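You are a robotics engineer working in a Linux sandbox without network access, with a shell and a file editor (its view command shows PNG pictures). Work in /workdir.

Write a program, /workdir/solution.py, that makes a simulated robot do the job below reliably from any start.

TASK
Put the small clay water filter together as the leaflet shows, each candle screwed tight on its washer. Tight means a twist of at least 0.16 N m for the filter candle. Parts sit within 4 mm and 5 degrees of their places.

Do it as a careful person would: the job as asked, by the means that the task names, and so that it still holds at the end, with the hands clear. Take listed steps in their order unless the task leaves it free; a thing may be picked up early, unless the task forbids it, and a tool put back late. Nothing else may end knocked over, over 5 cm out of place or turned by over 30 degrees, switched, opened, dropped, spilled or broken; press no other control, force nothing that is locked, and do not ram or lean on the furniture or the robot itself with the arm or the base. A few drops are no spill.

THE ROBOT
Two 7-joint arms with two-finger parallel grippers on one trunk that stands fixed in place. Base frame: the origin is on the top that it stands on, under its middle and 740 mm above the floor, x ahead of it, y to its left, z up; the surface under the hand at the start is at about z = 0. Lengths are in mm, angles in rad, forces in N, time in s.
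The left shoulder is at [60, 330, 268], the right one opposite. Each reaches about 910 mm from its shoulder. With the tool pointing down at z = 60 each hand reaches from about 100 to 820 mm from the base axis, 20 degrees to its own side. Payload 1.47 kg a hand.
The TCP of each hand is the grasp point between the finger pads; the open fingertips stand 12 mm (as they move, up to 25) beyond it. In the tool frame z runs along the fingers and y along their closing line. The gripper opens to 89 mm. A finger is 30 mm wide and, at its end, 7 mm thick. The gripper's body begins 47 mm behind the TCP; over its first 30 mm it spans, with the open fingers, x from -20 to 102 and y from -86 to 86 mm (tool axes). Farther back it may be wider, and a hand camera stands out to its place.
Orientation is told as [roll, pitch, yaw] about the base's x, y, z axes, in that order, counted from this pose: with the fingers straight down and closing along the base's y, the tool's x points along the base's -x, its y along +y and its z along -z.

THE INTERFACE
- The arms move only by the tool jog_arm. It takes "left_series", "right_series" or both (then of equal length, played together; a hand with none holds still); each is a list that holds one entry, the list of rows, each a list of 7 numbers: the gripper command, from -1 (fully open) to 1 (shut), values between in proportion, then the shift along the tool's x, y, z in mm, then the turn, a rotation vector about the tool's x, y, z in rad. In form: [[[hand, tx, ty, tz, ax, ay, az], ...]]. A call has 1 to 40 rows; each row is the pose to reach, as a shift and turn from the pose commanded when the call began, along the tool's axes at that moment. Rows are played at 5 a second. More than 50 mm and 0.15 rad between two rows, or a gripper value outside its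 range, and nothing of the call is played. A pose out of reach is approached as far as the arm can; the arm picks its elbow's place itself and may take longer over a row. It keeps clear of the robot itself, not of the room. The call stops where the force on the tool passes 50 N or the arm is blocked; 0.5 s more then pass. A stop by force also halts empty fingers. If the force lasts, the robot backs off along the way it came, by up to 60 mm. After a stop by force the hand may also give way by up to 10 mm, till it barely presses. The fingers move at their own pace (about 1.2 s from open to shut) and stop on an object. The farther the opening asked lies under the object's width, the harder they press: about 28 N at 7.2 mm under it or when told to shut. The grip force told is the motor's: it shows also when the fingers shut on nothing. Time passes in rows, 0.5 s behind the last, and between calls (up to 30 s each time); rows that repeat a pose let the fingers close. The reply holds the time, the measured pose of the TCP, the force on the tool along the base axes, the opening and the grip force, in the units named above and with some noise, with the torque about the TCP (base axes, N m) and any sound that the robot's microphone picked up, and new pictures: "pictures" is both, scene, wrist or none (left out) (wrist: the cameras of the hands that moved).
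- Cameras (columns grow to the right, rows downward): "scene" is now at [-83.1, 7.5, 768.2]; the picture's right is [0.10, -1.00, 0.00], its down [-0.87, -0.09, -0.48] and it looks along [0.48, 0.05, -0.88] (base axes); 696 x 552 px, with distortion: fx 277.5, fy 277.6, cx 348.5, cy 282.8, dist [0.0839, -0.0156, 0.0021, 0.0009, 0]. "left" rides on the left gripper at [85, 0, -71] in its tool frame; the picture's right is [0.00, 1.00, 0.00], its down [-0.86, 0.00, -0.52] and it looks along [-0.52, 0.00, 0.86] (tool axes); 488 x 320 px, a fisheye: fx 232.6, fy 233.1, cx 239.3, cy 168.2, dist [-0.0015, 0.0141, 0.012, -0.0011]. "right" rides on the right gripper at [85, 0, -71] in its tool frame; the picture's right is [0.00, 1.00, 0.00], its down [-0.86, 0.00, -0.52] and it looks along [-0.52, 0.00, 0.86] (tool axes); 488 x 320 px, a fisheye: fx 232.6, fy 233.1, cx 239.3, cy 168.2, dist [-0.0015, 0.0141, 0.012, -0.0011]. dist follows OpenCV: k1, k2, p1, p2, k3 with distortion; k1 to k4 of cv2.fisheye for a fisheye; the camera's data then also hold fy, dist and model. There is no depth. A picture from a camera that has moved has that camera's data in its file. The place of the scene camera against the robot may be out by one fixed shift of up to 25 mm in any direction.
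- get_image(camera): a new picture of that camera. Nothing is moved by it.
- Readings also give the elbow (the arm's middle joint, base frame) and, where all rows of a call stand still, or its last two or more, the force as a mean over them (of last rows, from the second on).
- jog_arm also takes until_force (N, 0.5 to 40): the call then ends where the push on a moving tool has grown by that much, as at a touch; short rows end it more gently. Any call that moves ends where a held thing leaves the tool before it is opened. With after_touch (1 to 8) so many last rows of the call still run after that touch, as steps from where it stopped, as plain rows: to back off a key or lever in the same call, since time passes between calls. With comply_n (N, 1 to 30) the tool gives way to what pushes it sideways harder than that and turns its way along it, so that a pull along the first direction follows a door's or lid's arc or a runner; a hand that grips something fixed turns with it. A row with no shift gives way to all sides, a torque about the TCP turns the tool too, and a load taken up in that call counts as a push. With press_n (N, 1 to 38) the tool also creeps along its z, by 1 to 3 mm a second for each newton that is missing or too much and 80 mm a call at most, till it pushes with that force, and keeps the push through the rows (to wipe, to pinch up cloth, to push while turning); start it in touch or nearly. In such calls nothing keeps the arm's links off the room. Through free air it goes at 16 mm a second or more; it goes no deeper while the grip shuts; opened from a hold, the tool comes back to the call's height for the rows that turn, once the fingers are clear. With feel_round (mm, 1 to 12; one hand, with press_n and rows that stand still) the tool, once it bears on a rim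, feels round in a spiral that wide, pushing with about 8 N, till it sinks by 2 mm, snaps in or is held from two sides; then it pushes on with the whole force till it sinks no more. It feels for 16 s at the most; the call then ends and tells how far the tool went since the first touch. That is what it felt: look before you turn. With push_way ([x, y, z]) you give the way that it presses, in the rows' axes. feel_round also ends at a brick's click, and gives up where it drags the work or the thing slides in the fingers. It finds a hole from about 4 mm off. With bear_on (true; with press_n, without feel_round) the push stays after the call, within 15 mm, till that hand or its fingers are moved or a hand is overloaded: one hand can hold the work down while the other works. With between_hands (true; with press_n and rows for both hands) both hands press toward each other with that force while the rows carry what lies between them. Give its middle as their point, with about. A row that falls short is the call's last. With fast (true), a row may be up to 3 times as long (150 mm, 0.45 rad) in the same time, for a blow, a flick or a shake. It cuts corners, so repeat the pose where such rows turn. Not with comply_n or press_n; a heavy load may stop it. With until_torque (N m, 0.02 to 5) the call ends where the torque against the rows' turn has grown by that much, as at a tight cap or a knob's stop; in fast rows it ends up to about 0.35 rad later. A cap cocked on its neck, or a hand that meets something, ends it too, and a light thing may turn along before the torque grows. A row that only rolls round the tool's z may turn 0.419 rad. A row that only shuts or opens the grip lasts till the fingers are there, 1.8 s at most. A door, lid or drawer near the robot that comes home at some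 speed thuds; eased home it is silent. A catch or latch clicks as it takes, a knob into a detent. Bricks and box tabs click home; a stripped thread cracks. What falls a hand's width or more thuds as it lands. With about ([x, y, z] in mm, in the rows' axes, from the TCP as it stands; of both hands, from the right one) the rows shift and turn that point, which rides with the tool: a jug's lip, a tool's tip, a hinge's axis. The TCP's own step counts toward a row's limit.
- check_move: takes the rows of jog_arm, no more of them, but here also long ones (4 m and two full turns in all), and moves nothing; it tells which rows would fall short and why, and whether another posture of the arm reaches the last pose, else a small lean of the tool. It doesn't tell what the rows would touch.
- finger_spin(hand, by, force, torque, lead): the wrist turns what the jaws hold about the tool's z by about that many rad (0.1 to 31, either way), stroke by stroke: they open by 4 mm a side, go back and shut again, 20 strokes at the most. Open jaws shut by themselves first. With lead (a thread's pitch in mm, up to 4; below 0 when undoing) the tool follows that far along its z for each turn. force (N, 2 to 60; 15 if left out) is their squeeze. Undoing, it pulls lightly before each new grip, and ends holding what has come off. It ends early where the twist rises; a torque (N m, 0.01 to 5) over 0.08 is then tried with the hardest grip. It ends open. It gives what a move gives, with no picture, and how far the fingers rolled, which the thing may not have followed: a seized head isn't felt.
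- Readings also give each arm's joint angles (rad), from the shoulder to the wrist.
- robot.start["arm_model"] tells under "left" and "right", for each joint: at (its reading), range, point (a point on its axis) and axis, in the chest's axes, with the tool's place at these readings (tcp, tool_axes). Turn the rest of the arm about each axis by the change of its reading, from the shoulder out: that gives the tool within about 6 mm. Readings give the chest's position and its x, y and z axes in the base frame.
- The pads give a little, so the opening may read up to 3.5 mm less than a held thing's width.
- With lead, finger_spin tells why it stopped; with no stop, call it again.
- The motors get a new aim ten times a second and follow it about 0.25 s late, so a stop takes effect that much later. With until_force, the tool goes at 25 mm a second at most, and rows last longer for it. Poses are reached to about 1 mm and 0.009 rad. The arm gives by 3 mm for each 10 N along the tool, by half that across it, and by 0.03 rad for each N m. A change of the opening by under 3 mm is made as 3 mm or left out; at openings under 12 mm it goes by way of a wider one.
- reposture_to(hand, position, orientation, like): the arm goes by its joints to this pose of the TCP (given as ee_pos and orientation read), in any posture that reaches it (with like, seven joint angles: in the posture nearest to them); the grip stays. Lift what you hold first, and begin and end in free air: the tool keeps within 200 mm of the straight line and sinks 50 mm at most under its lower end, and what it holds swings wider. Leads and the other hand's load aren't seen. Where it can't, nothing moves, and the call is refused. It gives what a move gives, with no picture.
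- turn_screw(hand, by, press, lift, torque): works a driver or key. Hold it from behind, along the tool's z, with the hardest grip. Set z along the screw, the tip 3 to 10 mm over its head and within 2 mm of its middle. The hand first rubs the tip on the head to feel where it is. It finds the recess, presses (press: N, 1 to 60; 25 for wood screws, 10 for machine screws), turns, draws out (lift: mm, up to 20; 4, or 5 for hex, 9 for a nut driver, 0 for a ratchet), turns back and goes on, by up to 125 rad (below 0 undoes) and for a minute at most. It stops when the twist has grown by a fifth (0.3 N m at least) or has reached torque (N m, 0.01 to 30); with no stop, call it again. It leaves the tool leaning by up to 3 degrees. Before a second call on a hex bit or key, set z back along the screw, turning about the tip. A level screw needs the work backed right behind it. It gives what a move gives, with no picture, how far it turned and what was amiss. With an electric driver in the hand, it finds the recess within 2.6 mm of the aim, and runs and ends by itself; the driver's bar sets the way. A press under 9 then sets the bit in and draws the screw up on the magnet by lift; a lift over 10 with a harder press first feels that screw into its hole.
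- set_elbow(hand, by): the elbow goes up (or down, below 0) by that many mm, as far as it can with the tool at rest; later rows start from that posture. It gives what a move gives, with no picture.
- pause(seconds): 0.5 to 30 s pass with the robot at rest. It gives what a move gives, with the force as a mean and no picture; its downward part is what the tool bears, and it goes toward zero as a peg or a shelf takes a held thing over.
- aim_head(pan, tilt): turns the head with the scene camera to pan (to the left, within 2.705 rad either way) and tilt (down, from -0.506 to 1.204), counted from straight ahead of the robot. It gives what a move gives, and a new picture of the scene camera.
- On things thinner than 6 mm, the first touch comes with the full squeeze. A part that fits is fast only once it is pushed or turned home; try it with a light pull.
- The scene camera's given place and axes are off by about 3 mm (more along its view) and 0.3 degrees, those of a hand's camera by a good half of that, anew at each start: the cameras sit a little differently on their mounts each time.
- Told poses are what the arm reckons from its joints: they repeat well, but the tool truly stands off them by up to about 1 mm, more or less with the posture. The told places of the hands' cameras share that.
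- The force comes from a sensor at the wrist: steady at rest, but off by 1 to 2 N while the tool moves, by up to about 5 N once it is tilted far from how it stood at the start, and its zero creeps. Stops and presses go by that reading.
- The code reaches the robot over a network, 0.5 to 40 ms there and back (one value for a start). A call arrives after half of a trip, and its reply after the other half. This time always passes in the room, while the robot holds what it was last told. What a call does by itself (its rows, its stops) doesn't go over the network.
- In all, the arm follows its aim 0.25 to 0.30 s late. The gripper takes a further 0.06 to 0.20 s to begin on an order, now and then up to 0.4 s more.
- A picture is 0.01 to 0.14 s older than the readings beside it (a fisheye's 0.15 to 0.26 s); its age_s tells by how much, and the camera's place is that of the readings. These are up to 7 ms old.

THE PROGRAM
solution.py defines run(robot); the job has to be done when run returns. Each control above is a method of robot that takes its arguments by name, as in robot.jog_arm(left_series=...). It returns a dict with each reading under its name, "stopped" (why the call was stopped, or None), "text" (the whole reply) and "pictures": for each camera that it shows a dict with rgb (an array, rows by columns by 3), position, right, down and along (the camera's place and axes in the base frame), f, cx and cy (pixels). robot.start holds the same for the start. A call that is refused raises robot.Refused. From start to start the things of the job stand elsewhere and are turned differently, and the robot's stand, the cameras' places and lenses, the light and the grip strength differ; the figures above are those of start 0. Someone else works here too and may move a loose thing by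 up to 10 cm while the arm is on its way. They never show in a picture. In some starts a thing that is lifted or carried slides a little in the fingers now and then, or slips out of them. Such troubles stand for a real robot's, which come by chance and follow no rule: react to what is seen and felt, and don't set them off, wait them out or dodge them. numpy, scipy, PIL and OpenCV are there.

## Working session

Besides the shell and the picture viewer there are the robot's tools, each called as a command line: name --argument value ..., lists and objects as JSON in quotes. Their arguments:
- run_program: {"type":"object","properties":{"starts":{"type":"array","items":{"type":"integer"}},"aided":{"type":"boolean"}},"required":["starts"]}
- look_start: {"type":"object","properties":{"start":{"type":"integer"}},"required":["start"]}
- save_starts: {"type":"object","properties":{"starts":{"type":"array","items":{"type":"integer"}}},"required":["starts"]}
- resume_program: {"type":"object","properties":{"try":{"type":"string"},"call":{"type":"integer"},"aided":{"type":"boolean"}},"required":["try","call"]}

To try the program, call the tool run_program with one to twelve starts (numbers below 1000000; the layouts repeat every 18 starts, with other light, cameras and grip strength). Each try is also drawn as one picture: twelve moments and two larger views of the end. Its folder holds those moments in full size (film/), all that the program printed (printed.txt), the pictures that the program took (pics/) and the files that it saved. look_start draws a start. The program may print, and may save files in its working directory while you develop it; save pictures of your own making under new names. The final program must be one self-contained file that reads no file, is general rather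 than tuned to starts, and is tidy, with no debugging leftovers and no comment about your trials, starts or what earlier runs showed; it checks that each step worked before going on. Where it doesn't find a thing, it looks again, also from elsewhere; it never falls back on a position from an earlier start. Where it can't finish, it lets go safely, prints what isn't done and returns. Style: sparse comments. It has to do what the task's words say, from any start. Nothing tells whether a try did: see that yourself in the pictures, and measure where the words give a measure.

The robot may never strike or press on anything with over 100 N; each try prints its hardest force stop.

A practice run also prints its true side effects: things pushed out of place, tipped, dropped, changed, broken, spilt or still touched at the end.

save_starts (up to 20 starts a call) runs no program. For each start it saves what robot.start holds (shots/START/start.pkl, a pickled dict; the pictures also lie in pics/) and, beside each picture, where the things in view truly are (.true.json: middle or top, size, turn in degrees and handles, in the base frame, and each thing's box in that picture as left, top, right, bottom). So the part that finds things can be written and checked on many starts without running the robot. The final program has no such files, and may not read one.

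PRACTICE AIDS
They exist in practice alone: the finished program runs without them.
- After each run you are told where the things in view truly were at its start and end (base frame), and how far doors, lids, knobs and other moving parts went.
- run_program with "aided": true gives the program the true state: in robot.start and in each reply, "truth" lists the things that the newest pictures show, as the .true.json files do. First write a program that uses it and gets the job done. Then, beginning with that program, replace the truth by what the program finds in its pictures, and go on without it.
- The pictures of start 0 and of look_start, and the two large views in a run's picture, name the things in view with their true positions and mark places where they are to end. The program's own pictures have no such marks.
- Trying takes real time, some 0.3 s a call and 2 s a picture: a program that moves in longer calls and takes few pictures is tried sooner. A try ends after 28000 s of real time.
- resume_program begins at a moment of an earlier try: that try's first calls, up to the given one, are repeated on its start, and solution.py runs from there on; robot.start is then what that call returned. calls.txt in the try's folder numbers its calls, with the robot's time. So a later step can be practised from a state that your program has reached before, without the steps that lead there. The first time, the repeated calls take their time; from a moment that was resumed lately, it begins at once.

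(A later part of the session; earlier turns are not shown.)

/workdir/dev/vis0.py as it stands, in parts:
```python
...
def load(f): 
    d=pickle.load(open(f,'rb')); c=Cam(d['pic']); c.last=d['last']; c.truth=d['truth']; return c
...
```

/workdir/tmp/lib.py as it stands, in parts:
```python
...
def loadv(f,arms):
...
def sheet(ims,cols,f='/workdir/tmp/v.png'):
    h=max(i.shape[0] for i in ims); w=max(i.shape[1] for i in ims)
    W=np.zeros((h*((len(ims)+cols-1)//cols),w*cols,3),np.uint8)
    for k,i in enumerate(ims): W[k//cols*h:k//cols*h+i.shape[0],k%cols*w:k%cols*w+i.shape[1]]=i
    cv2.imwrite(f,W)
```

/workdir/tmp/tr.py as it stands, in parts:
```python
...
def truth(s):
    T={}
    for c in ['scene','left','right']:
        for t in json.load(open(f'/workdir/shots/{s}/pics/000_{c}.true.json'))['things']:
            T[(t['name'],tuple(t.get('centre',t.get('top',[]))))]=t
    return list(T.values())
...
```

```bash
cd /workdir && cat src/c_motion.py; cat dev/collect.py; cat tmp/lib.py tmp/det.py
```

```text
# ---------------------------------------------------------------- motion

class Arm:
    """One arm: where it is, what it holds, and collision-checked ways of moving it."""

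    def __init__(self, cell, hand):
        self.cell, self.robot, self.hand = cell, cell.robot, hand
        self.chain = Chain(cell.robot.start, hand)
        self.aim = self.pose
        self.opening = FULL_OPEN
        self.load = None
        self.mount = np.zeros(6)

    def reading(self, name):
        return np.array(self.cell.reply[f"{self.hand}_{name}"], float)

    @property
    def pose(self):
        return self.reading("ee_pos"), Rotation.from_euler("xyz", self.reading("orientation")).as_matrix() @ FINGERS_DOWN

    @property
    def q(self):
        return self.reading("joint angles")

    @property
    def width(self):
        return float(self.reading("gripper_width"))

    def spheres(self, width=None, load=None):
        centres, radii = hand_spheres(self.width if width is None else width)
        load = self.load if load is None else load
        if not load:
            return centres, radii
        skin = load.skin()
        return np.vstack([centres, skin]), np.r_[radii, np.zeros(len(skin))]

    def body(self):
        parts = self.chain.link_spheres(self.q), placed(self.spheres(), *self.pose)
        return Balls(np.vstack([c.reshape(-1, 3) for c, _ in parts]), np.concatenate([r for _, r in parts]))

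    def obstacles(self, *ignored):
        other = next(a for a in self.cell.arms if a is not self)
        links, radii = other.chain.link_spheres(other.q)
        rival = Balls(np.vstack([links[0], other.pose[0] - 60 * other.pose[1][:, 2]]), np.r_[radii + 25, 125])
        return [o for o in self.cell.obstacles() if o not in ignored] + [rival, other.chain.pedestal, HEAD_POST]

    def room(self, q, spheres=None, ignored=()):
        """The least gap between the whole arm and its surroundings, for each posture."""
        obstacles = self.obstacles(*ignored)
        hand = placed(spheres or self.spheres(), *self.chain.forward(q)[:2])
        return np.minimum(clearance(hand, obstacles + [self.chain.pedestal]),
                          clearance(self.chain.link_spheres(q), obstacles))

    def follow(self, q, poses):
        """The postures that straight moves through the poses lead to, or None if they are out of reach."""
        start = tuple(x[0] for x in self.chain.forward(q)[:2])
        postures = [q]
        for a, b in zip([start] + poses, poses):
            for p, R in between(a, b, 25, 0.15):
                q, reached = self.chain.solve(p, R, q, steps=8)
                if not (reached & self.chain.allowed(q, 0.05)).all():
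                    return None
                postures.append(q[0])
        return np.array(postures)

    def play(self, poses, opening=None, **options):
        """Plays the poses as rows; tells whether they ran to their end."""
        if opening is not None:
            self.opening = opening
        grip = float(np.clip(1 - 2 * self.opening / FULL_OPEN, -1, 1))
        for first in range(0, len(poses), 40):
            p0, R0 = self.aim
            part = poses[first:first + 40]
            rows = [[grip, *(R0.T @ (p - p0)).tolist(), *rotvec(R0.T @ R).tolist()] for p, R in part]
            self.cell.reply = self.robot.jog_arm(**{f"{self.hand}_series": [rows]}, **options)
            if self.cell.reply["stopped"] or norm(self.pose[0] - part[-1][0]) > 6:
                self.aim = self.pose
                return False
            self.aim = part[-1]
        return True

    def line(self, p, R=None, step=30.0, settle=1, **options):
        goal = np.array(p, float), self.aim[1] if R is None else R
        return self.play(between(self.aim, goal, step, min(0.14, step / 150)) + [goal] * settle, **options)

    def shift(self, delta, **options):
        return self.line(self.aim[0] + delta, **options)

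    def set_opening(self, opening):
        self.play([self.aim], opening)

    def route(self, goal, margin=15.0):
        """Postures on a free way to the goal, by way of raised ones where needed."""
        start = self.q
        stops = [start + (goal - start) * k for k in (0, 0.5, 1)]
        nodes = [start, goal]
        for q in stops:
            nodes += [q + [0, -lean, 0, 0, 0, 0, 0] for lean in (0.25, 0.55)]
            nodes += [np.array([q[0], -0.3, 0, 1.75, 0, 1.55, q[6]]), np.array([q[0], -0.45, 0, 1.75, *q[4:]])]
        nodes = np.array(nodes)
        room = self.room(nodes)
        usable = [0, 1] + [i for i in range(2, len(nodes)) if room[i] > margin and self.chain.allowed(nodes[i])]
        queue, done = [(0.0, 0.0, [0])], set()
        while queue:
            _, cost, way = heapq.heappop(queue)
            last = way[-1]
            if last in done:
                continue
            if len(way) > 1:
                before = way[-2]
                k = np.linspace(0, 1, 6 + int(np.abs(nodes[last] - nodes[before])[:4].max() * 30))
                need = np.minimum(margin, np.minimum(room[before] + 60 * k, room[last] + 60 * (1 - k)) - 2)
                if (self.room(nodes[before] + k[:, None] * (nodes[last] - nodes[before])) < need).any():
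                    continue
            if last == 1:
                return nodes[way[1:]]
            done.add(last)
            for i in set(usable) - done:
                total = cost + norm(nodes[i] - nodes[last]) + 0.3
                heapq.heappush(queue, (total + norm(nodes[i] - goal), total, way + [i]))
        raise Failed(f"the {self.hand} arm finds no free way")

    def travel(self, goal):
        for stop in self.route(goal):
            start = self.q
            pieces = int(np.ceil((np.abs(stop - start) / [1.1, 1.1, 1.1, 1.1, 1.6, 1.4, 4]).max() + 1e-6))
            for k in range(1, pieces + 1):
                q = start + (stop - start) * k / pieces
                p, R = (x[0] for x in self.chain.forward(q)[:2])
                try:
                    self.cell.reply = self.robot.reposture_to(
                        hand=self.hand, position=p.tolist(), like=q.tolist(),
                        orientation=Rotation.from_matrix(R @ FINGERS_DOWN).as_euler("xyz").tolist())
                except self.robot.Refused as refusal:
                    raise Failed(f"the {self.hand} arm can't go there: {refusal}") from None
                self.aim = p, R
                if self.cell.reply["stopped"] or norm(self.pose[0] - p) > 6:
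                    self.aim = self.pose
                    raise Failed(f"the {self.hand} arm was stopped on its way")

    def best_posture(self, p, R, cost=0.0, margin=15.0):
        """Of the given poses, the index and posture of one that is free, cheap and near."""
        index, q = self.chain.postures(p, R)
        if len(q):
            room = self.room(q)
            total = (np.broadcast_to(cost, len(np.atleast_2d(p)))[index] + 0.3 * norm(q - self.q, axis=1)
                     + np.maximum(0, 2 * margin - room) / margin + np.where(room < margin, np.inf, 0))
            if np.isfinite(total.min()):
                return index[total.argmin()], q[total.argmin()]
        raise Failed(f"the {self.hand} arm has no free posture there")

    def go(self, p, R):
        self.travel(self.best_posture(p, R)[1])

    def park(self):
        side = np.sign(self.chain.shoulder[1])
        p = flat(self.chain.shoulder) + 240 * heading(side * 0.4) + UP * 440
        if norm(self.pose[0] - p) > 30:
            self.go(p, down(side * 0.4 + np.pi))

import pickle, time, os
np.set_printoptions(precision=1,suppress=True,linewidth=200)
CAMERA=np.array([85.,0,-71]); SIGHT=unit([-0.517,0,0.856])
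class Cell:
    def __init__(s,robot):
        s.robot=robot; s.reply=robot.start; s.things=[]; s.board=None; s.leaflet=None; s.n=0; s.truth={}
        s.arms=[Arm(s,h) for h in HANDS]
    def obstacles(s): return [o for o in [s.board,s.leaflet] if o]+s.things
    def pic(s,c,tag):
        r=s.robot.get_image(camera=c)
        for t in r.get('truth') or []: s.truth[(t['name'],tuple(t.get('centre',[])))]=t
        pickle.dump({'pic':r['pictures'][c],'last':{k:v for k,v in s.reply.items() if k not in('pictures','truth')},'truth':r.get('truth'),'cam':c},open(f'{s.n:03d}_{tag}.pkl','wb')); s.n+=1
    def build(s):
        s.things=[]
        for t in s.truth.values():
            n=t['name']
            if 'size' not in t: continue
            c=np.array(t['centre']); y=np.radians(t['yaw'])
            if n=='filter board': s.board=Board(c,y)
            elif 'leaflet' in n: s.leaflet=Leaflet(c-39*heading(y-np.pi/2),y-np.pi/2)
            else:
                k={'candle plate':'plate','rubber washer':'washer','sealing ring':'ring','upper clay pot':'upper pot','clay lid':'lid','filter candle':'candle','lower clay pot':'lower pot'}[n]
                if k=='lower pot': c=c-31*heading(y-np.pi/2)
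                tl=np.radians(t['tilt']); ax=UP*np.cos(tl)+heading(y-np.pi/2)*np.sin(tl)
                th=Thing(k,c,swing(UP,ax)); th.p=c-ax*th.height/2; s.things.append(th)
def vantage(arm,target,dist,sight=None,free=20):
    P=[];Rs=[];C=[]
    for yaw in fan(12):
      for tilt in (0,0.27,0.54):
        R=down(yaw)@turn([0,tilt,0])
        for d in (dist,dist*.85):
          for off in (-0.15,0.05,0.25,0.45):
            v=R@turn([0,off,0])@SIGHT
            P.append(target-v*d-R@CAMERA);Rs.append(R)
            C.append(degrees_between(v,-UP if sight is None else sight)/15+abs(off-0.15)*3+(d<dist))
    i,q=arm.best_posture(np.array(P),np.array(Rs),np.array(C),free)
    arm.travel(q)
def run(robot):
    c=Cell(robot); L,Rr=c.arms
    for t in robot.start['truth']: c.truth[(t['name'],tuple(t.get('centre',[])))]=t
    c.pic('scene','scene0'); c.build()
    for a in c.arms: a.park()
    c.pic('scene','scene1'); c.build()
    for a,us in ((Rr,(-330,-110)),(L,(-110,110,330,540))):
        for u in us:
            try: vantage(a,c.board.point(u,0),430)
            except Failed as e: print(u,e); continue
            c.pic(a.hand,'survey'); c.build()
        if a is Rr: a.park()
    pickle.dump(list(c.truth.values()),open('truth.pkl','wb'))
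    if CLOSE:
        for k in ('upper pot','lid','candle','lower pot','plate','ring','washer'):
            a=L if k in('upper pot','lid','candle','lower pot') else Rr
            if k=='plate': L.park()
            th=[t for t in c.things if t.kind==k][-1]
            for az,el in ((0,0),(0,40),(90,45),(180,50),(270,45),(45,70),(225,70),(135,70),(315,70)):
                sight=heading(np.radians(az))*np.sin(np.radians(el))-UP*np.cos(np.radians(el))
                P=[];Rs=[]
                for spin in fan(12):
                  for dist in (th.radius*1.6+130,th.radius*1.6+190):
                    R=swing(turn([0,.15,0])@SIGHT,sight); R=turn(sight*spin)@R
                    P.append(th.middle-sight*dist-R@CAMERA);Rs.append(R)
                try: a.travel(a.best_posture(np.array(P),np.array(Rs),np.tile([0,1.],12)+2*(1+np.array(Rs)[:,2,2]),25)[1])
                except Failed as e: print(k,az,el,e); continue
                c.pic(a.hand,k.replace(' ','_'))
import sys,glob,pickle,time
exec(open('/workdir/src/a_geometry.py').read()+open('/workdir/src/b_vision.py').read())
np.set_printoptions(precision=2,suppress=True,linewidth=220)
class FArm:
    def __init__(s): s.mount=np.zeros(6)
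def loadv(f,arms):
    d=pickle.load(open(f,'rb')); p=d['pic']; L=d['last']
    if p['model']!='fisheye': v=View(p)
    else:
        h=min(HANDS,key=lambda h:abs(norm(np.array(L[h+'_ee_pos'])-p['position'])-110.7))
        a=arms.setdefault(h,FArm()); a.pose=(np.array(L[h+'_ee_pos']),Rotation.from_euler('xyz',L[h+'_orientation']).as_matrix()@FINGERS_DOWN); a.width=L[h+'_gripper_width']; a.hand=h
        v=View(p,a)
    v.truth=d.get('truth'); v.name=f; v.last=L
    return v
KIND={'candle plate':'plate','rubber washer':'washer','sealing ring':'ring','upper clay pot':'upper pot','clay lid':'lid','filter candle':'candle','lower clay pot':'lower pot'}
def things_of(T):
    out=[]
    for t in T:
        k=KIND.get(t['name'])
        if not k: continue
        c=np.array(t['centre']); y=np.radians(t['yaw'])
        if k=='lower pot': c=c-31*heading(y-np.pi/2)
        tl=np.radians(t['tilt']); ax=UP*np.cos(tl)+heading(y-np.pi/2)*np.sin(tl)
        th=Thing(k,c,swing(UP,ax)); th.p=c-ax*th.height/2
        if not any(o.kind==k and norm(o.p-th.p)<10 for o in out): out.append(th)
    return out
def draw(v,things,occ=(),sc=3,box=None,reach=3,gamma=1):
    im=cv2.resize((255*(np.clip(v.rgb,0,255)/255)**gamma).astype(np.uint8)[...,::-1],None,fx=sc,fy=sc,interpolation=cv2.INTER_CUBIC)
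    im[cv2.resize(v.open,None,fx=sc,fy=sc)<.5]//=2
    for t in things:
        m=edges(t,v,reach,[o for o in occ if o is not t]); uv=v.project(m[:,:3]@t.R.T+t.p)
        for a,b,w in zip(uv,m[:,3:5],m[:,7]):
            cv2.circle(im,tuple(((a+.5)*sc-.5).round().astype(int).tolist()),1,(0,255,0) if w>.3 else (255,0,255),-1)
            if w>.3: im[int(np.clip((b[1]+.5)*sc,0,im.shape[0]-1)),int(np.clip((b[0]+.5)*sc,0,im.shape[1]-1))]=(0,255,255)
    if box:
        u=(v.project(things[0].middle)*sc).astype(int); x=int(np.clip(u[0]-box//2,0,im.shape[1]-box)); y=int(np.clip(u[1]-box//2,0,im.shape[0]-box)); im=im[y:y+box,x:x+box]
    return im
def sheet(ims,cols,f='/workdir/tmp/v.png'):
    h=max(i.shape[0] for i in ims); w=max(i.shape[1] for i in ims)
    W=np.zeros((h*((len(ims)+cols-1)//cols),w*cols,3),np.uint8)
    for k,i in enumerate(ims): W[k//cols*h:k//cols*h+i.shape[0],k%cols*w:k%cols*w+i.shape[1]]=i
    cv2.imwrite(f,W)
exec(open('/workdir/tmp/lib.py').read())
for D in (sys.argv[1:] or sorted(glob.glob('runs/01[345]_start*'))):
    try: T=pickle.load(open(D+'/truth.pkl','rb'))
    except: continue
    TH=things_of(T); arms={}; t0=time.time()
    sc=loadv(D+'/001_scene1.pkl',arms); vs=[loadv(f,arms) for f in sorted(glob.glob(D+'/*survey.pkl'))]
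    tb=[t for t in T if 'board' in t['name']][0]; tl=[t for t in T if 'leaflet' in t['name']][0]
    out=D[-7:]
    for b in (find_board([sc]),find_board(vs)): out+=f" B{(b.centre[:2]-tb['centre'][:2]).round()} {np.degrees(wrap(bearing(b.axes[0])-np.radians(tb['yaw']),np.pi)):.1f}"
    t1=time.time(); L=find_leaflet(vs,b); y=np.radians(tl['yaw']-90); t2=time.time()
    out+=f" L{(L.axes@(L.p-flat(tl['centre'])+57*heading(y))).round()} {np.degrees(wrap(L.yaw-y)):.1f}" if L else ' noL'
    known=[L] if L else []
    for k,n,lv in (('lower pot',1,[12]),('upper pot',1,[12]),('lid',1,[12]),('plate',1,[12]),('ring',1,[19]),('washer',3,[19]),('candle',3,[0,12])):
        f=detect(k,n,vs,b.centre,680,lv,known); known+=f; out+=f' |{k[:3]}'+('' if len(f)==n else ' MISSING')
        for t in f:
            o=min([x for x in TH if x.kind==k],key=lambda x:norm(x.middle-t.middle))
            out+=f' {t.quality:.2f}/{norm(flat(t.middle-o.middle)):.0f},{(t.middle-o.middle)[2]:.0f},{degrees_between(t.axis,o.axis):.0f}'
    print(out,f't {t1-t0:.1f} {t2-t1:.1f} {time.time()-t2:.1f}')
```

```bash
cd /workdir && python tmp/det.py; ls runs; ls runs/014_start26
```

```text
start14 B[ 1. 18.] 0.0 B[1. 2.] 0.0 L[1. 1.] 0.4 |low 0.97/1,-5,1 |upp 0.80/2,-2,2 |lid 0.80/2,-1,1 |pla 0.91/3,9,6 |rin 0.84/2,0,1 |was 1.00/3,-1,1 1.00/3,-2,1 0.97/3,2,0 |can 0.92/13,-10,1 0.78/1,-1,1 0.76/8,-9,2 t 0.9 0.3 6.3
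_start5 B[15.  5.] 0.5 B[1. 2.] 0.0 L[-3.  2.] -0.1 |low 0.98/2,-1,1 |upp 0.95/1,4,1 |lid 1.00/2,1,1 |pla 0.86/1,8,3 |rin 0.86/1,-3,2 |was MISSING 0.93/0,-0,2 0.92/1,-2,1 |can 0.91/2,2,2 0.90/1,6,178 0.86/2,5,3 t 0.9 0.3 5.3
start26 B[ 15. -50.] 0.0 B[-1.  2.] 0.0 L[-1.  3.] 0.0 |low 0.99/0,-5,1 |upp 0.96/1,-3,1 |lid 1.00/1,-6,0 |pla 0.89/2,4,1 |rin 0.94/1,1,1 |was MISSING 1.00/2,3,2 1.00/2,3,1 |can 0.96/2,-3,2 0.93/1,-2,3 0.92/1,-3,1 t 0.9 0.3 5.2
start18 B[-10.   9.] 0.0 B[7. 5.] -0.4 L[2. 6.] -1.1 |low 0.92/4,-7,1 |upp 0.75/4,-2,1 |lid 1.00/5,-6,1 |pla 0.83/1,7,6 |rin 0.80/2,-2,2 |was MISSING 0.88/1,-2,1 0.88/1,-2,1 |can MISSING 0.89/5,-3,1 0.61/10,-6,10 t 0.8 0.3 4.4
start20 B[19. 12.] 0.6 B[0. 2.] 0.4 L[-5.  1.] 0.4 |low 0.99/1,1,0 |upp 0.97/2,2,1 |lid 1.00/2,-2,0 |pla 0.82/3,9,6 |rin 0.92/3,2,1 |was 1.00/4,4,1 1.00/5,4,1 0.98/4,5,1 |can 0.93/1,3,178 0.74/2,2,2 0.63/80,8,11 t 0.8 0.2 5.2
start21 B[-7.  4.] 0.0 B[7. 2.] 0.0 L[2. 6.] -0.5 |low 0.99/4,-5,0 |upp 0.96/5,-4,1 |lid 1.00/5,-8,1 |pla 0.86/3,5,4 |rin 0.80/4,-7,1 |was MISSING 0.88/3,-5,1 0.85/4,-6,1 |can 0.92/5,-6,2 0.89/7,-4,1 0.88/5,-6,3 t 0.8 0.3 4.9
start24 B[-11. -12.] 0.0 B[2. 5.] 0.2 L[-7.  4.] 0.2 |low 0.80/4,-1,1 |upp 0.95/5,-0,10 |lid 1.00/4,2,1 |pla 0.78/5,8,2 |rin 0.70/7,-2,3 |was MISSING 0.88/5,3,1 0.81/6,4,0 |can 0.89/5,1,5 0.86/4,2,3 0.56/9,-16,1 t 0.9 0.3 4.8
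start28 B[ 13. -18.] 0.0 B[1. 2.] 0.0 L[-3.  3.] -0.6 |low 1.00/0,-4,0 |upp 0.91/2,0,0 |lid 0.89/1,-0,1 |pla 0.87/3,15,8 |rin 0.91/1,5,4 |was MISSING 1.00/3,10,1 0.83/4,-2,1 |can 0.84/3,3,0 0.81/2,3,2 0.76/5,3,2 t 0.8 0.2 5.1
start29 B[-7. -4.] 0.0 B[0. 1.] 0.0 L[-2.  4.] -0.5 |low 0.83/1,-3,0 |upp 0.95/1,3,0 |lid 1.00/1,-2,1 |pla 0.91/3,10,3 |rin 0.75/4,-3,1 |was MISSING 0.81/4,-1,1 0.81/4,-2,1 |can 0.98/2,5,1 0.93/3,-0,1 0.86/1,2,2 t 0.8 0.3 5.2
start31 B[ 1. 12.] 0.0 B[1. 2.] 0.0 L[2. 3.] -0.5 |low 1.00/2,-6,1 |upp 0.93/3,-2,1 |lid 1.00/4,-10,1 |pla 0.91/3,9,7 |rin 0.83/2,1,1 |was MISSING 1.00/3,-1,1 0.98/1,4,1 |can 0.88/4,-5,1 0.85/3,0,4 0.83/4,0,4 t 0.9 0.3 5.7
start35 B[ 33. -20.] 0.0 B[ 1. -4.] 0.0 L[-1.  3.] -1.2 |low 0.79/3,0,2 |upp 0.96/1,1,1 |lid 0.95/2,-3,1 |pla 0.76/1,5,5 |rin 0.71/2,-4,3 |was 0.87/2,-3,1 0.82/1,7,0 0.80/2,8,2 |can 0.93/2,1,0 0.91/3,1,2 0.77/1,-1,1 t 0.8 0.2 5.2
002_start3
003_start17
004_start17
005_start17
006_start17
007_start0
007_start1
007_start10
007_start13
007_start2
007_start6
008_start2
009_start2
010_start2
011_start2
012_start2
013_start14
013_start5
014_start26
015_start18
015_start19
015_start20
015_start21
015_start24
015_start25
015_start28
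015_start29
015_start31
015_start35
000_scene0.pkl
001_scene1.pkl
002_survey.pkl
003_survey.pkl
004_survey.pkl
005_survey.pkl
006_survey.pkl
007_survey.pkl
008_upper_pot.pkl
009_upper_pot.pkl
010_upper_pot.pkl
011_upper_pot.pkl
012_upper_pot.pkl
013_upper_pot.pkl
014_upper_pot.pkl
015_lid.pkl
016_lid.pkl
017_lid.pkl
018_lid.pkl
019_candle.pkl
020_candle.pkl
021_candle.pkl
022_candle.pkl
023_candle.pkl
024_lower_pot.pkl
025_lower_pot.pkl
026_lower_pot.pkl
027_lower_pot.pkl
028_lower_pot.pkl
029_lower_pot.pkl
030_lower_pot.pkl
031_plate.pkl
032_plate.pkl
033_plate.pkl
034_plate.pkl
035_plate.pkl
036_plate.pkl
037_plate.pkl
038_plate.pkl
039_ring.pkl
040_ring.pkl
041_ring.pkl
042_ring.pkl
043_ring.pkl
044_washer.pkl
045_washer.pkl
046_washer.pkl
047_washer.pkl
048_washer.pkl
049_washer.pkl
050_washer.pkl
calls.txt
film
film.png
pics
printed.txt
solution.py
truth.pkl
```

View /workdir/start0/pics/000_scene.png

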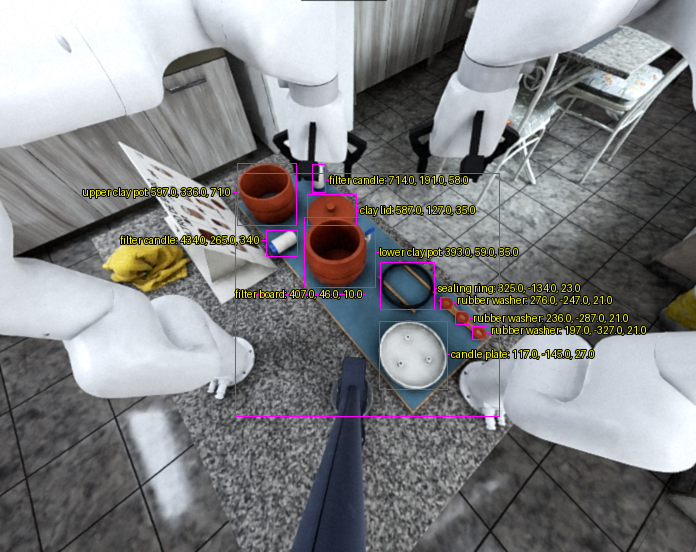

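```bash
cd /workdir && cat > tmp/t1.py <<'EOF'
exec(open('/workdir/tmp/lib.py').read())
ims=[]
for D in ['runs/013_start5','runs/015_start20','runs/015_start18','runs/015_start24']:
    T=pickle.load(open(D+'/truth.pkl','rb')); arms={}
    vs=[loadv(f,arms) for f in sorted(glob.glob(D+'/*survey.pkl'))]
    print(D,[(t['centre'],t['yaw'],t['tilt']) for t in T if t['name']=='filter candle'])
    for v in vs[3:6]: ims.append(cv2.resize(np.clip(v.rgb,0,255).astype(np.uint8)[...,::-1],None,fx=1.3,fy=1.3))
sheet(ims,3)
EOF
python tmp/t1.py
```

```text
runs/013_start5 [([709.0, 238.0, 34.0], 170.0, 90), ([879.0, 347.0, 22.0], -106.0, 90), ([414.0, 248.0, 34.0], -43.0, 90)]
runs/015_start20 [([615.0, 570.0, 58.0], 90.0, 0), ([653.0, 654.0, 27.0], 166.0, 100), ([273.0, 212.0, 23.0], 160.0, 92)]
runs/015_start18 [([771.0, 226.0, 34.0], 167.0, 90), ([714.0, 191.0, 58.0], 45.0, 0), ([434.0, 264.0, 34.0], 45.0, 90)]
runs/015_start24 [([687.0, 220.0, 34.0], 144.0, 90), ([740.0, 171.0, 34.0], -47.0, 90), ([201.0, 61.0, 34.0], 173.0, 90)]
```

View /workdir/tmp/v.png

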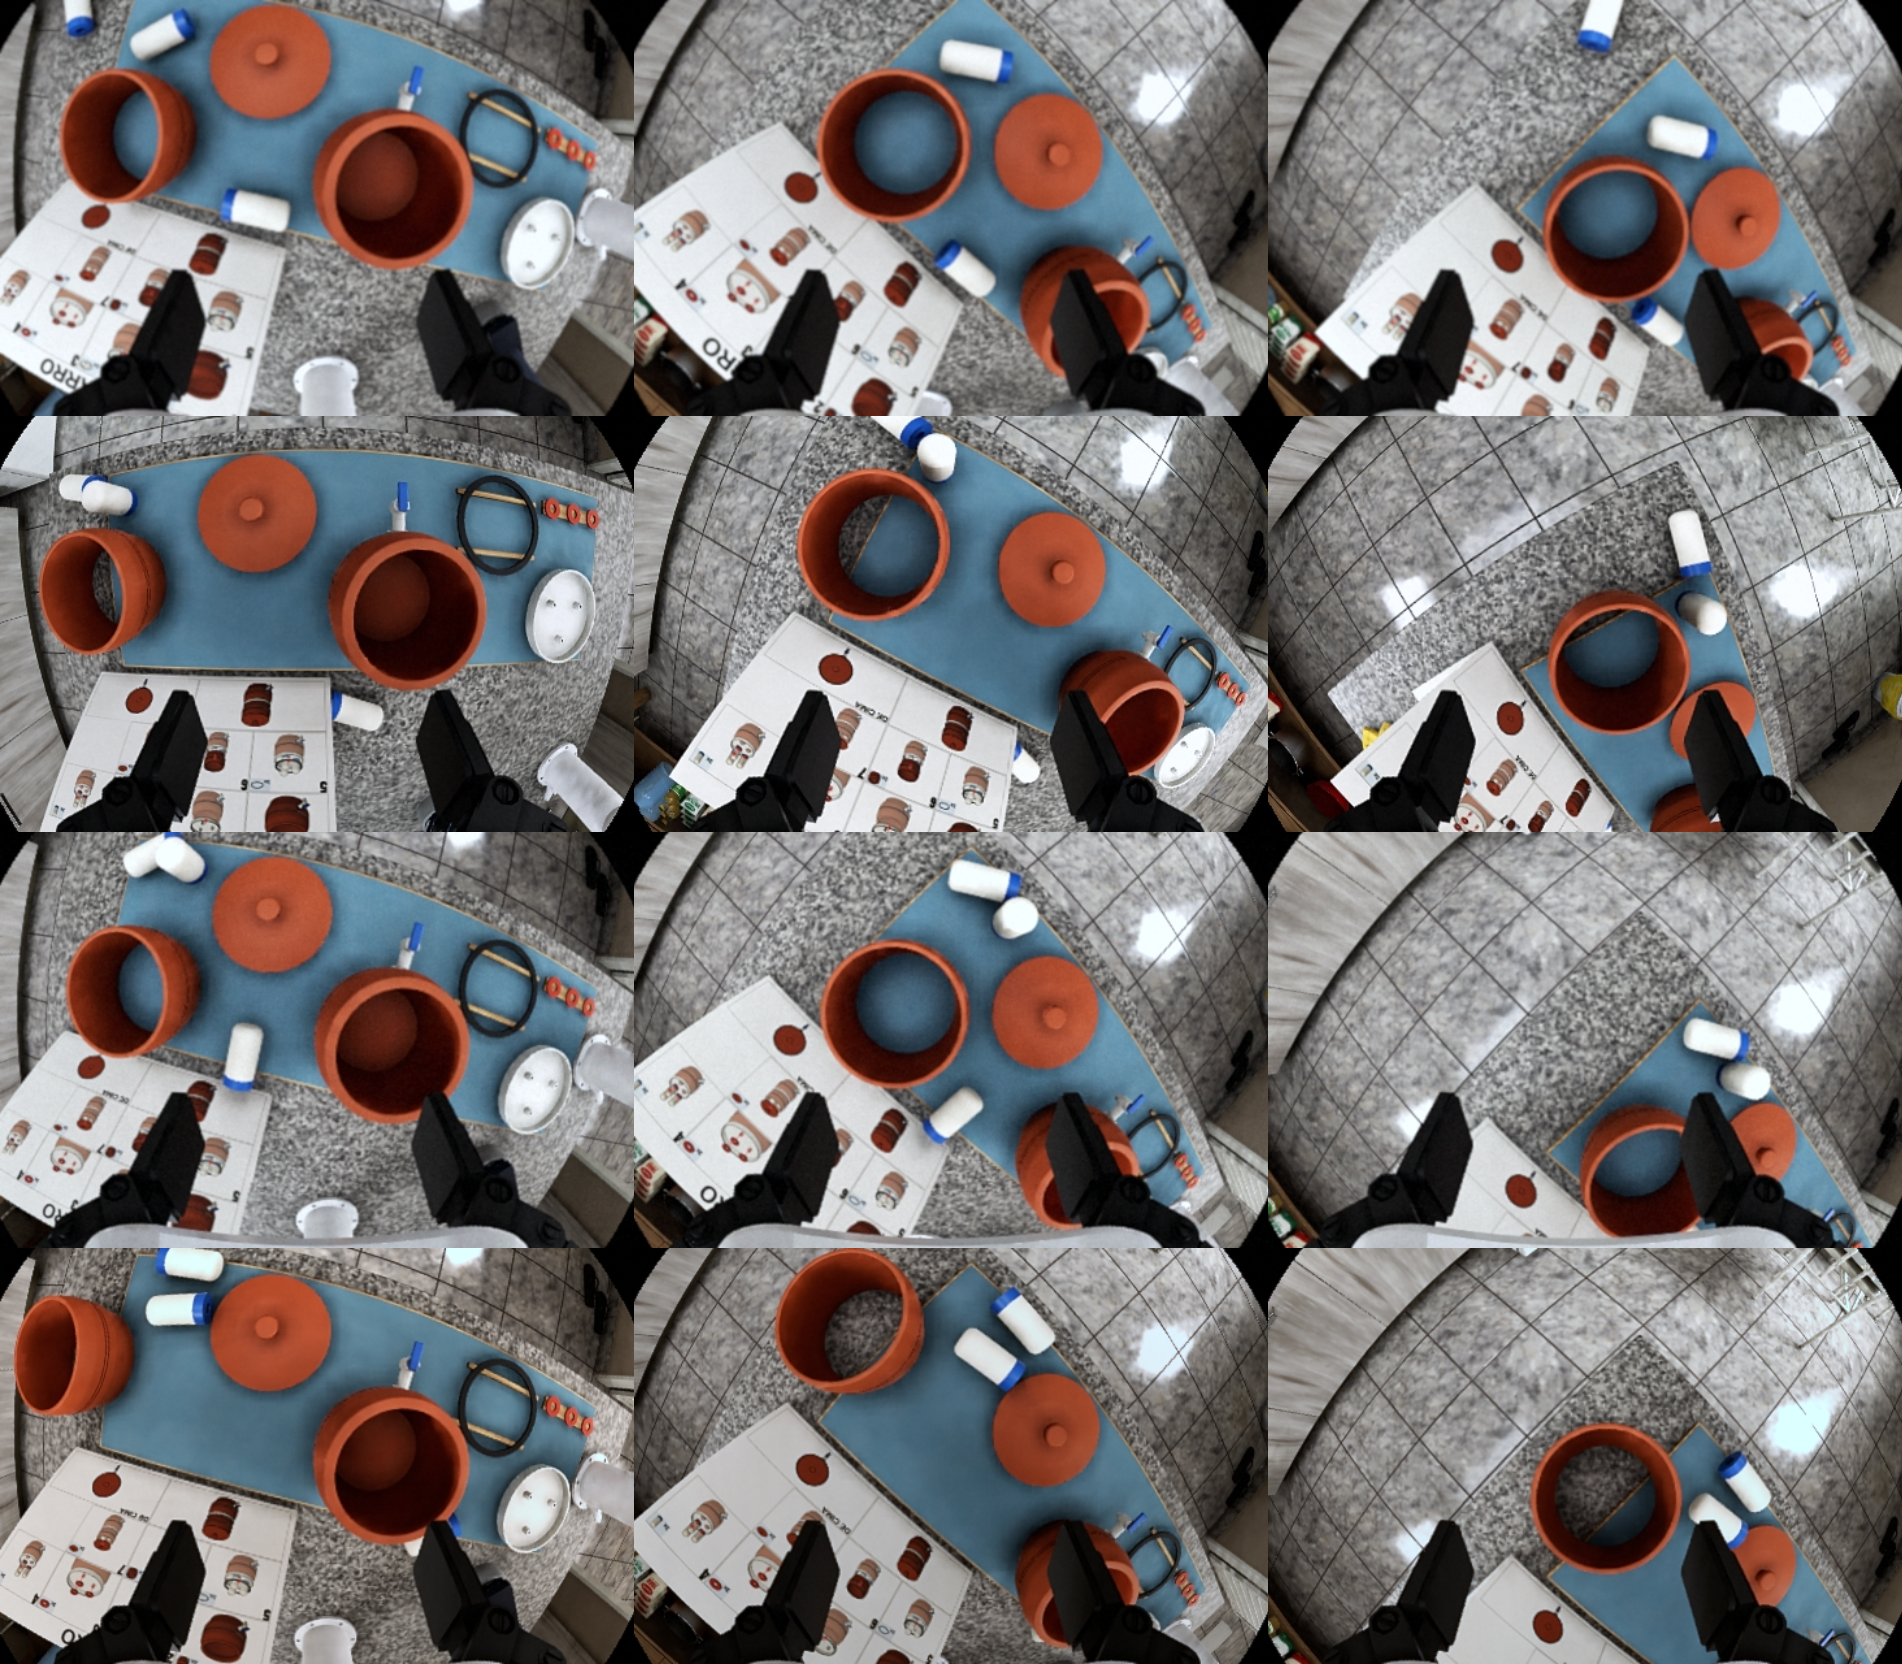

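```bash
cd /workdir && cat > tmp/t2.py <<'EOF'
exec(open('/workdir/tmp/lib.py').read())
D='runs/014_start26'; arms={}
ims=[]
for f in ['024','025','026','027','031','032','033','036']:
    v=loadv(glob.glob(D+'/'+f+'*.pkl')[0],arms)
    ims.append(cv2.resize(np.clip(v.rgb,0,255).astype(np.uint8)[...,::-1],None,fx=1.3,fy=1.3,interpolation=cv2.INTER_CUBIC))
sheet(ims[:2]+ims[4:],3)
EOF
python tmp/t2.py; cat tmp/shape2.py | head -70
```

```text
exec(open('/workdir/tmp/lib.py').read())
from scipy.optimize import least_squares
arms={}; D='runs/014_start26/'
SHAPES.update({
 "lower pot": [("clay", [(0,0,72),(20,0,78)]),("clay", [(20,66,78),(35,70,83),(50,74,87),(80,76,88),(112,74,87),(130,70,83),(145,67,80)])],
 "upper pot": [("clay", [(0,72,77),(14,72,78),(28,74,81),(42,76,84),(62,78,86),(88,77,85),(103,75,82),(118,72,80)])],
 "lid": [("clay", [(0,0,68),(9,0,68)]),("clay",[(9,0,84),(13,0,84),(24,0,20)]),("clay",[(24,0,13),(46,0,15)])],
 "candle": [("blue", [(0, 0, 22.2), (14, 0, 22.2)]), ("white", [(14, 0, 22), (50,0,22),(84, 0, 22), (91, 0, 16)])]})
TH=things_of(pickle.load(open(D+'truth.pkl','rb'))); P0=[t.p.copy() for t in TH]
vs=[loadv(f,arms) for f in sorted(glob.glob(D+'0*.pkl'))[2:] if '014_upper' not in f]
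sc=np.array([1,1,1,100,100,100])
for it in range(6):
    M=[]
    for i,t in enumerate(TH):
        for v in vs:
            if norm(v.camera()[0]-t.middle)>(420 if t.radius>50 else 280): continue
            m=edges(t,v,5 if it<2 else 3,[o for o in TH if o is not t and o.gap(t.middle)<300]); m=m[m[:,7]>.5]
            if len(m)>10: M.append((i,v,m))
    # linear system
    kinds=list(SHAPES); col={}; n=12+5*len(TH)
    for k in kinds:
        for si,(_,rows) in enumerate(SHAPES[k]):
            for ri in range(len(rows)): col[k,si,ri]=n; n+=3
    A=[];b=[]
    for i,v,m in M:
        t=TH[i]; X=m[:,:3]@t.R.T+t.p; uv=v.project(X); N=m[:,5:7]
        d=lambda dX,mo=None: np.sum((v.project(X+dX*.01,mo)-uv)*N,1)*100
        J=np.zeros((len(m),n)); o=0 if v.arm.hand=='left' else 6
        for j in range(6): J[:,o+j]=d(0,v.arm.mount+np.eye(6)[j]*.01/sc)
        for j in range(3): J[:,12+5*i+j]=d(np.eye(3)[j])
        for j in range(2): J[:,12+5*i+3+j]=d(np.cross(t.R[:,j]/100,X-t.middle))
        jr=d(unit(flat(m[:,:3]))@t.R.T); jh=d(t.axis); r=np.hypot(m[:,0],m[:,1]); h=m[:,2]; used=np.zeros(len(m),bool)
        for si,(_,rows) in enumerate(t.sections):
          for side in (2,1):
            on=(~used)&(h>rows[0,0]-1e-6)&(h<rows[-1,0]+1e-6)&(abs(r-np.interp(h,rows[:,0],rows[:,side]))<1e-4); used|=on
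            for ri in range(len(rows)):
                w=np.interp(h,rows[:,0],np.eye(len(rows))[ri])*on; c=col[t.kind,si,ri]
                J[:,c+side]+=w*jr; J[:,c]+=w*jh
        A.append(J); b.append(np.sum((m[:,3:5]-uv)*N,1))
    A=np.vstack(A);b=np.concatenate(b); pr=np.zeros(n); tg=np.zeros(n); pr[:12]=.3; tg[:12]=-np.r_[arms['left'].mount*sc,arms['right'].mount*sc]
    for i,t in enumerate(TH):
        pr[12+5*i:17+5*i]=[.5,.5,30,30,30] if t.tilt<20 else [.5,.5,3,.1,.1]; tg[12+5*i:15+5*i]=P0[i]-t.p
    for (k,si,ri),c in col.items():
        rows=SHAPES[k][si][1]; inner=0<ri<len(rows)-1
        pr[c:c+3]=[100 if (inner and k not in('lid','candle')) or (si==0 and ri==0) else 1.5,1,1]
    w=np.ones(len(b))
    for _ in range(6):
        x=np.linalg.solve((A*w[:,None]).T@A+np.diag(pr**2),(A*w[:,None]).T@b+pr**2*tg); w=1/(1+((b-A@x)/.5)**2)
    arms['left'].mount+=x[:6]/sc; arms['right'].mount+=x[6:12]/sc
    for (k,si,ri),c in col.items():
        row=np.array(SHAPES[k][si][1][ri],float); SHAPES[k][si][1][ri]=tuple(row+x[c:c+3]*[1,row[1]>0,1])
    for i,t in enumerate(TH):
        mid=t.middle+x[12+5*i:15+5*i]; R=t.R@turn(np.r_[x[15+5*i:17+5*i]/100,0]); TH[i]=Thing(t.kind,mid-R[:,2]*t.height/2,R)
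    print(it,len(b),'mad',np.median(abs(b-A@x)).round(3),arms['left'].mount*[1,1,1,57,57,57],arms['right'].mount*[1,1,1,57,57,57])
for k in kinds: print(k,[(c,[tuple(np.round(r,1).tolist()) for r in rows]) for c,rows in SHAPES[k]])
for t,p in zip(TH,P0): print(t.kind,t.p-p,round(t.tilt,1),end='; ')
pickle.dump((SHAPES,[(t.kind,t.p,t.R) for t in TH],{h:a.mount for h,a in arms.items()}),open('tmp/fit26.pkl','wb'))
g=lambda n:[v for v in vs if n in v.name][0]
near_=lambda k,v:min([t for t in TH if t.kind==k],key=lambda t:norm(t.p-v.camera()[0]))
sheet([draw(g(n),[near_(k,g(n))],TH,s,630) for n,k,s in(('019','candle',4),('022','candle',5),('031','plate',3),('036','plate',3),('039','ring',4),('042','ring',4),('044','washer',8),('047','washer',8),('013','upper pot',3))],3)
```

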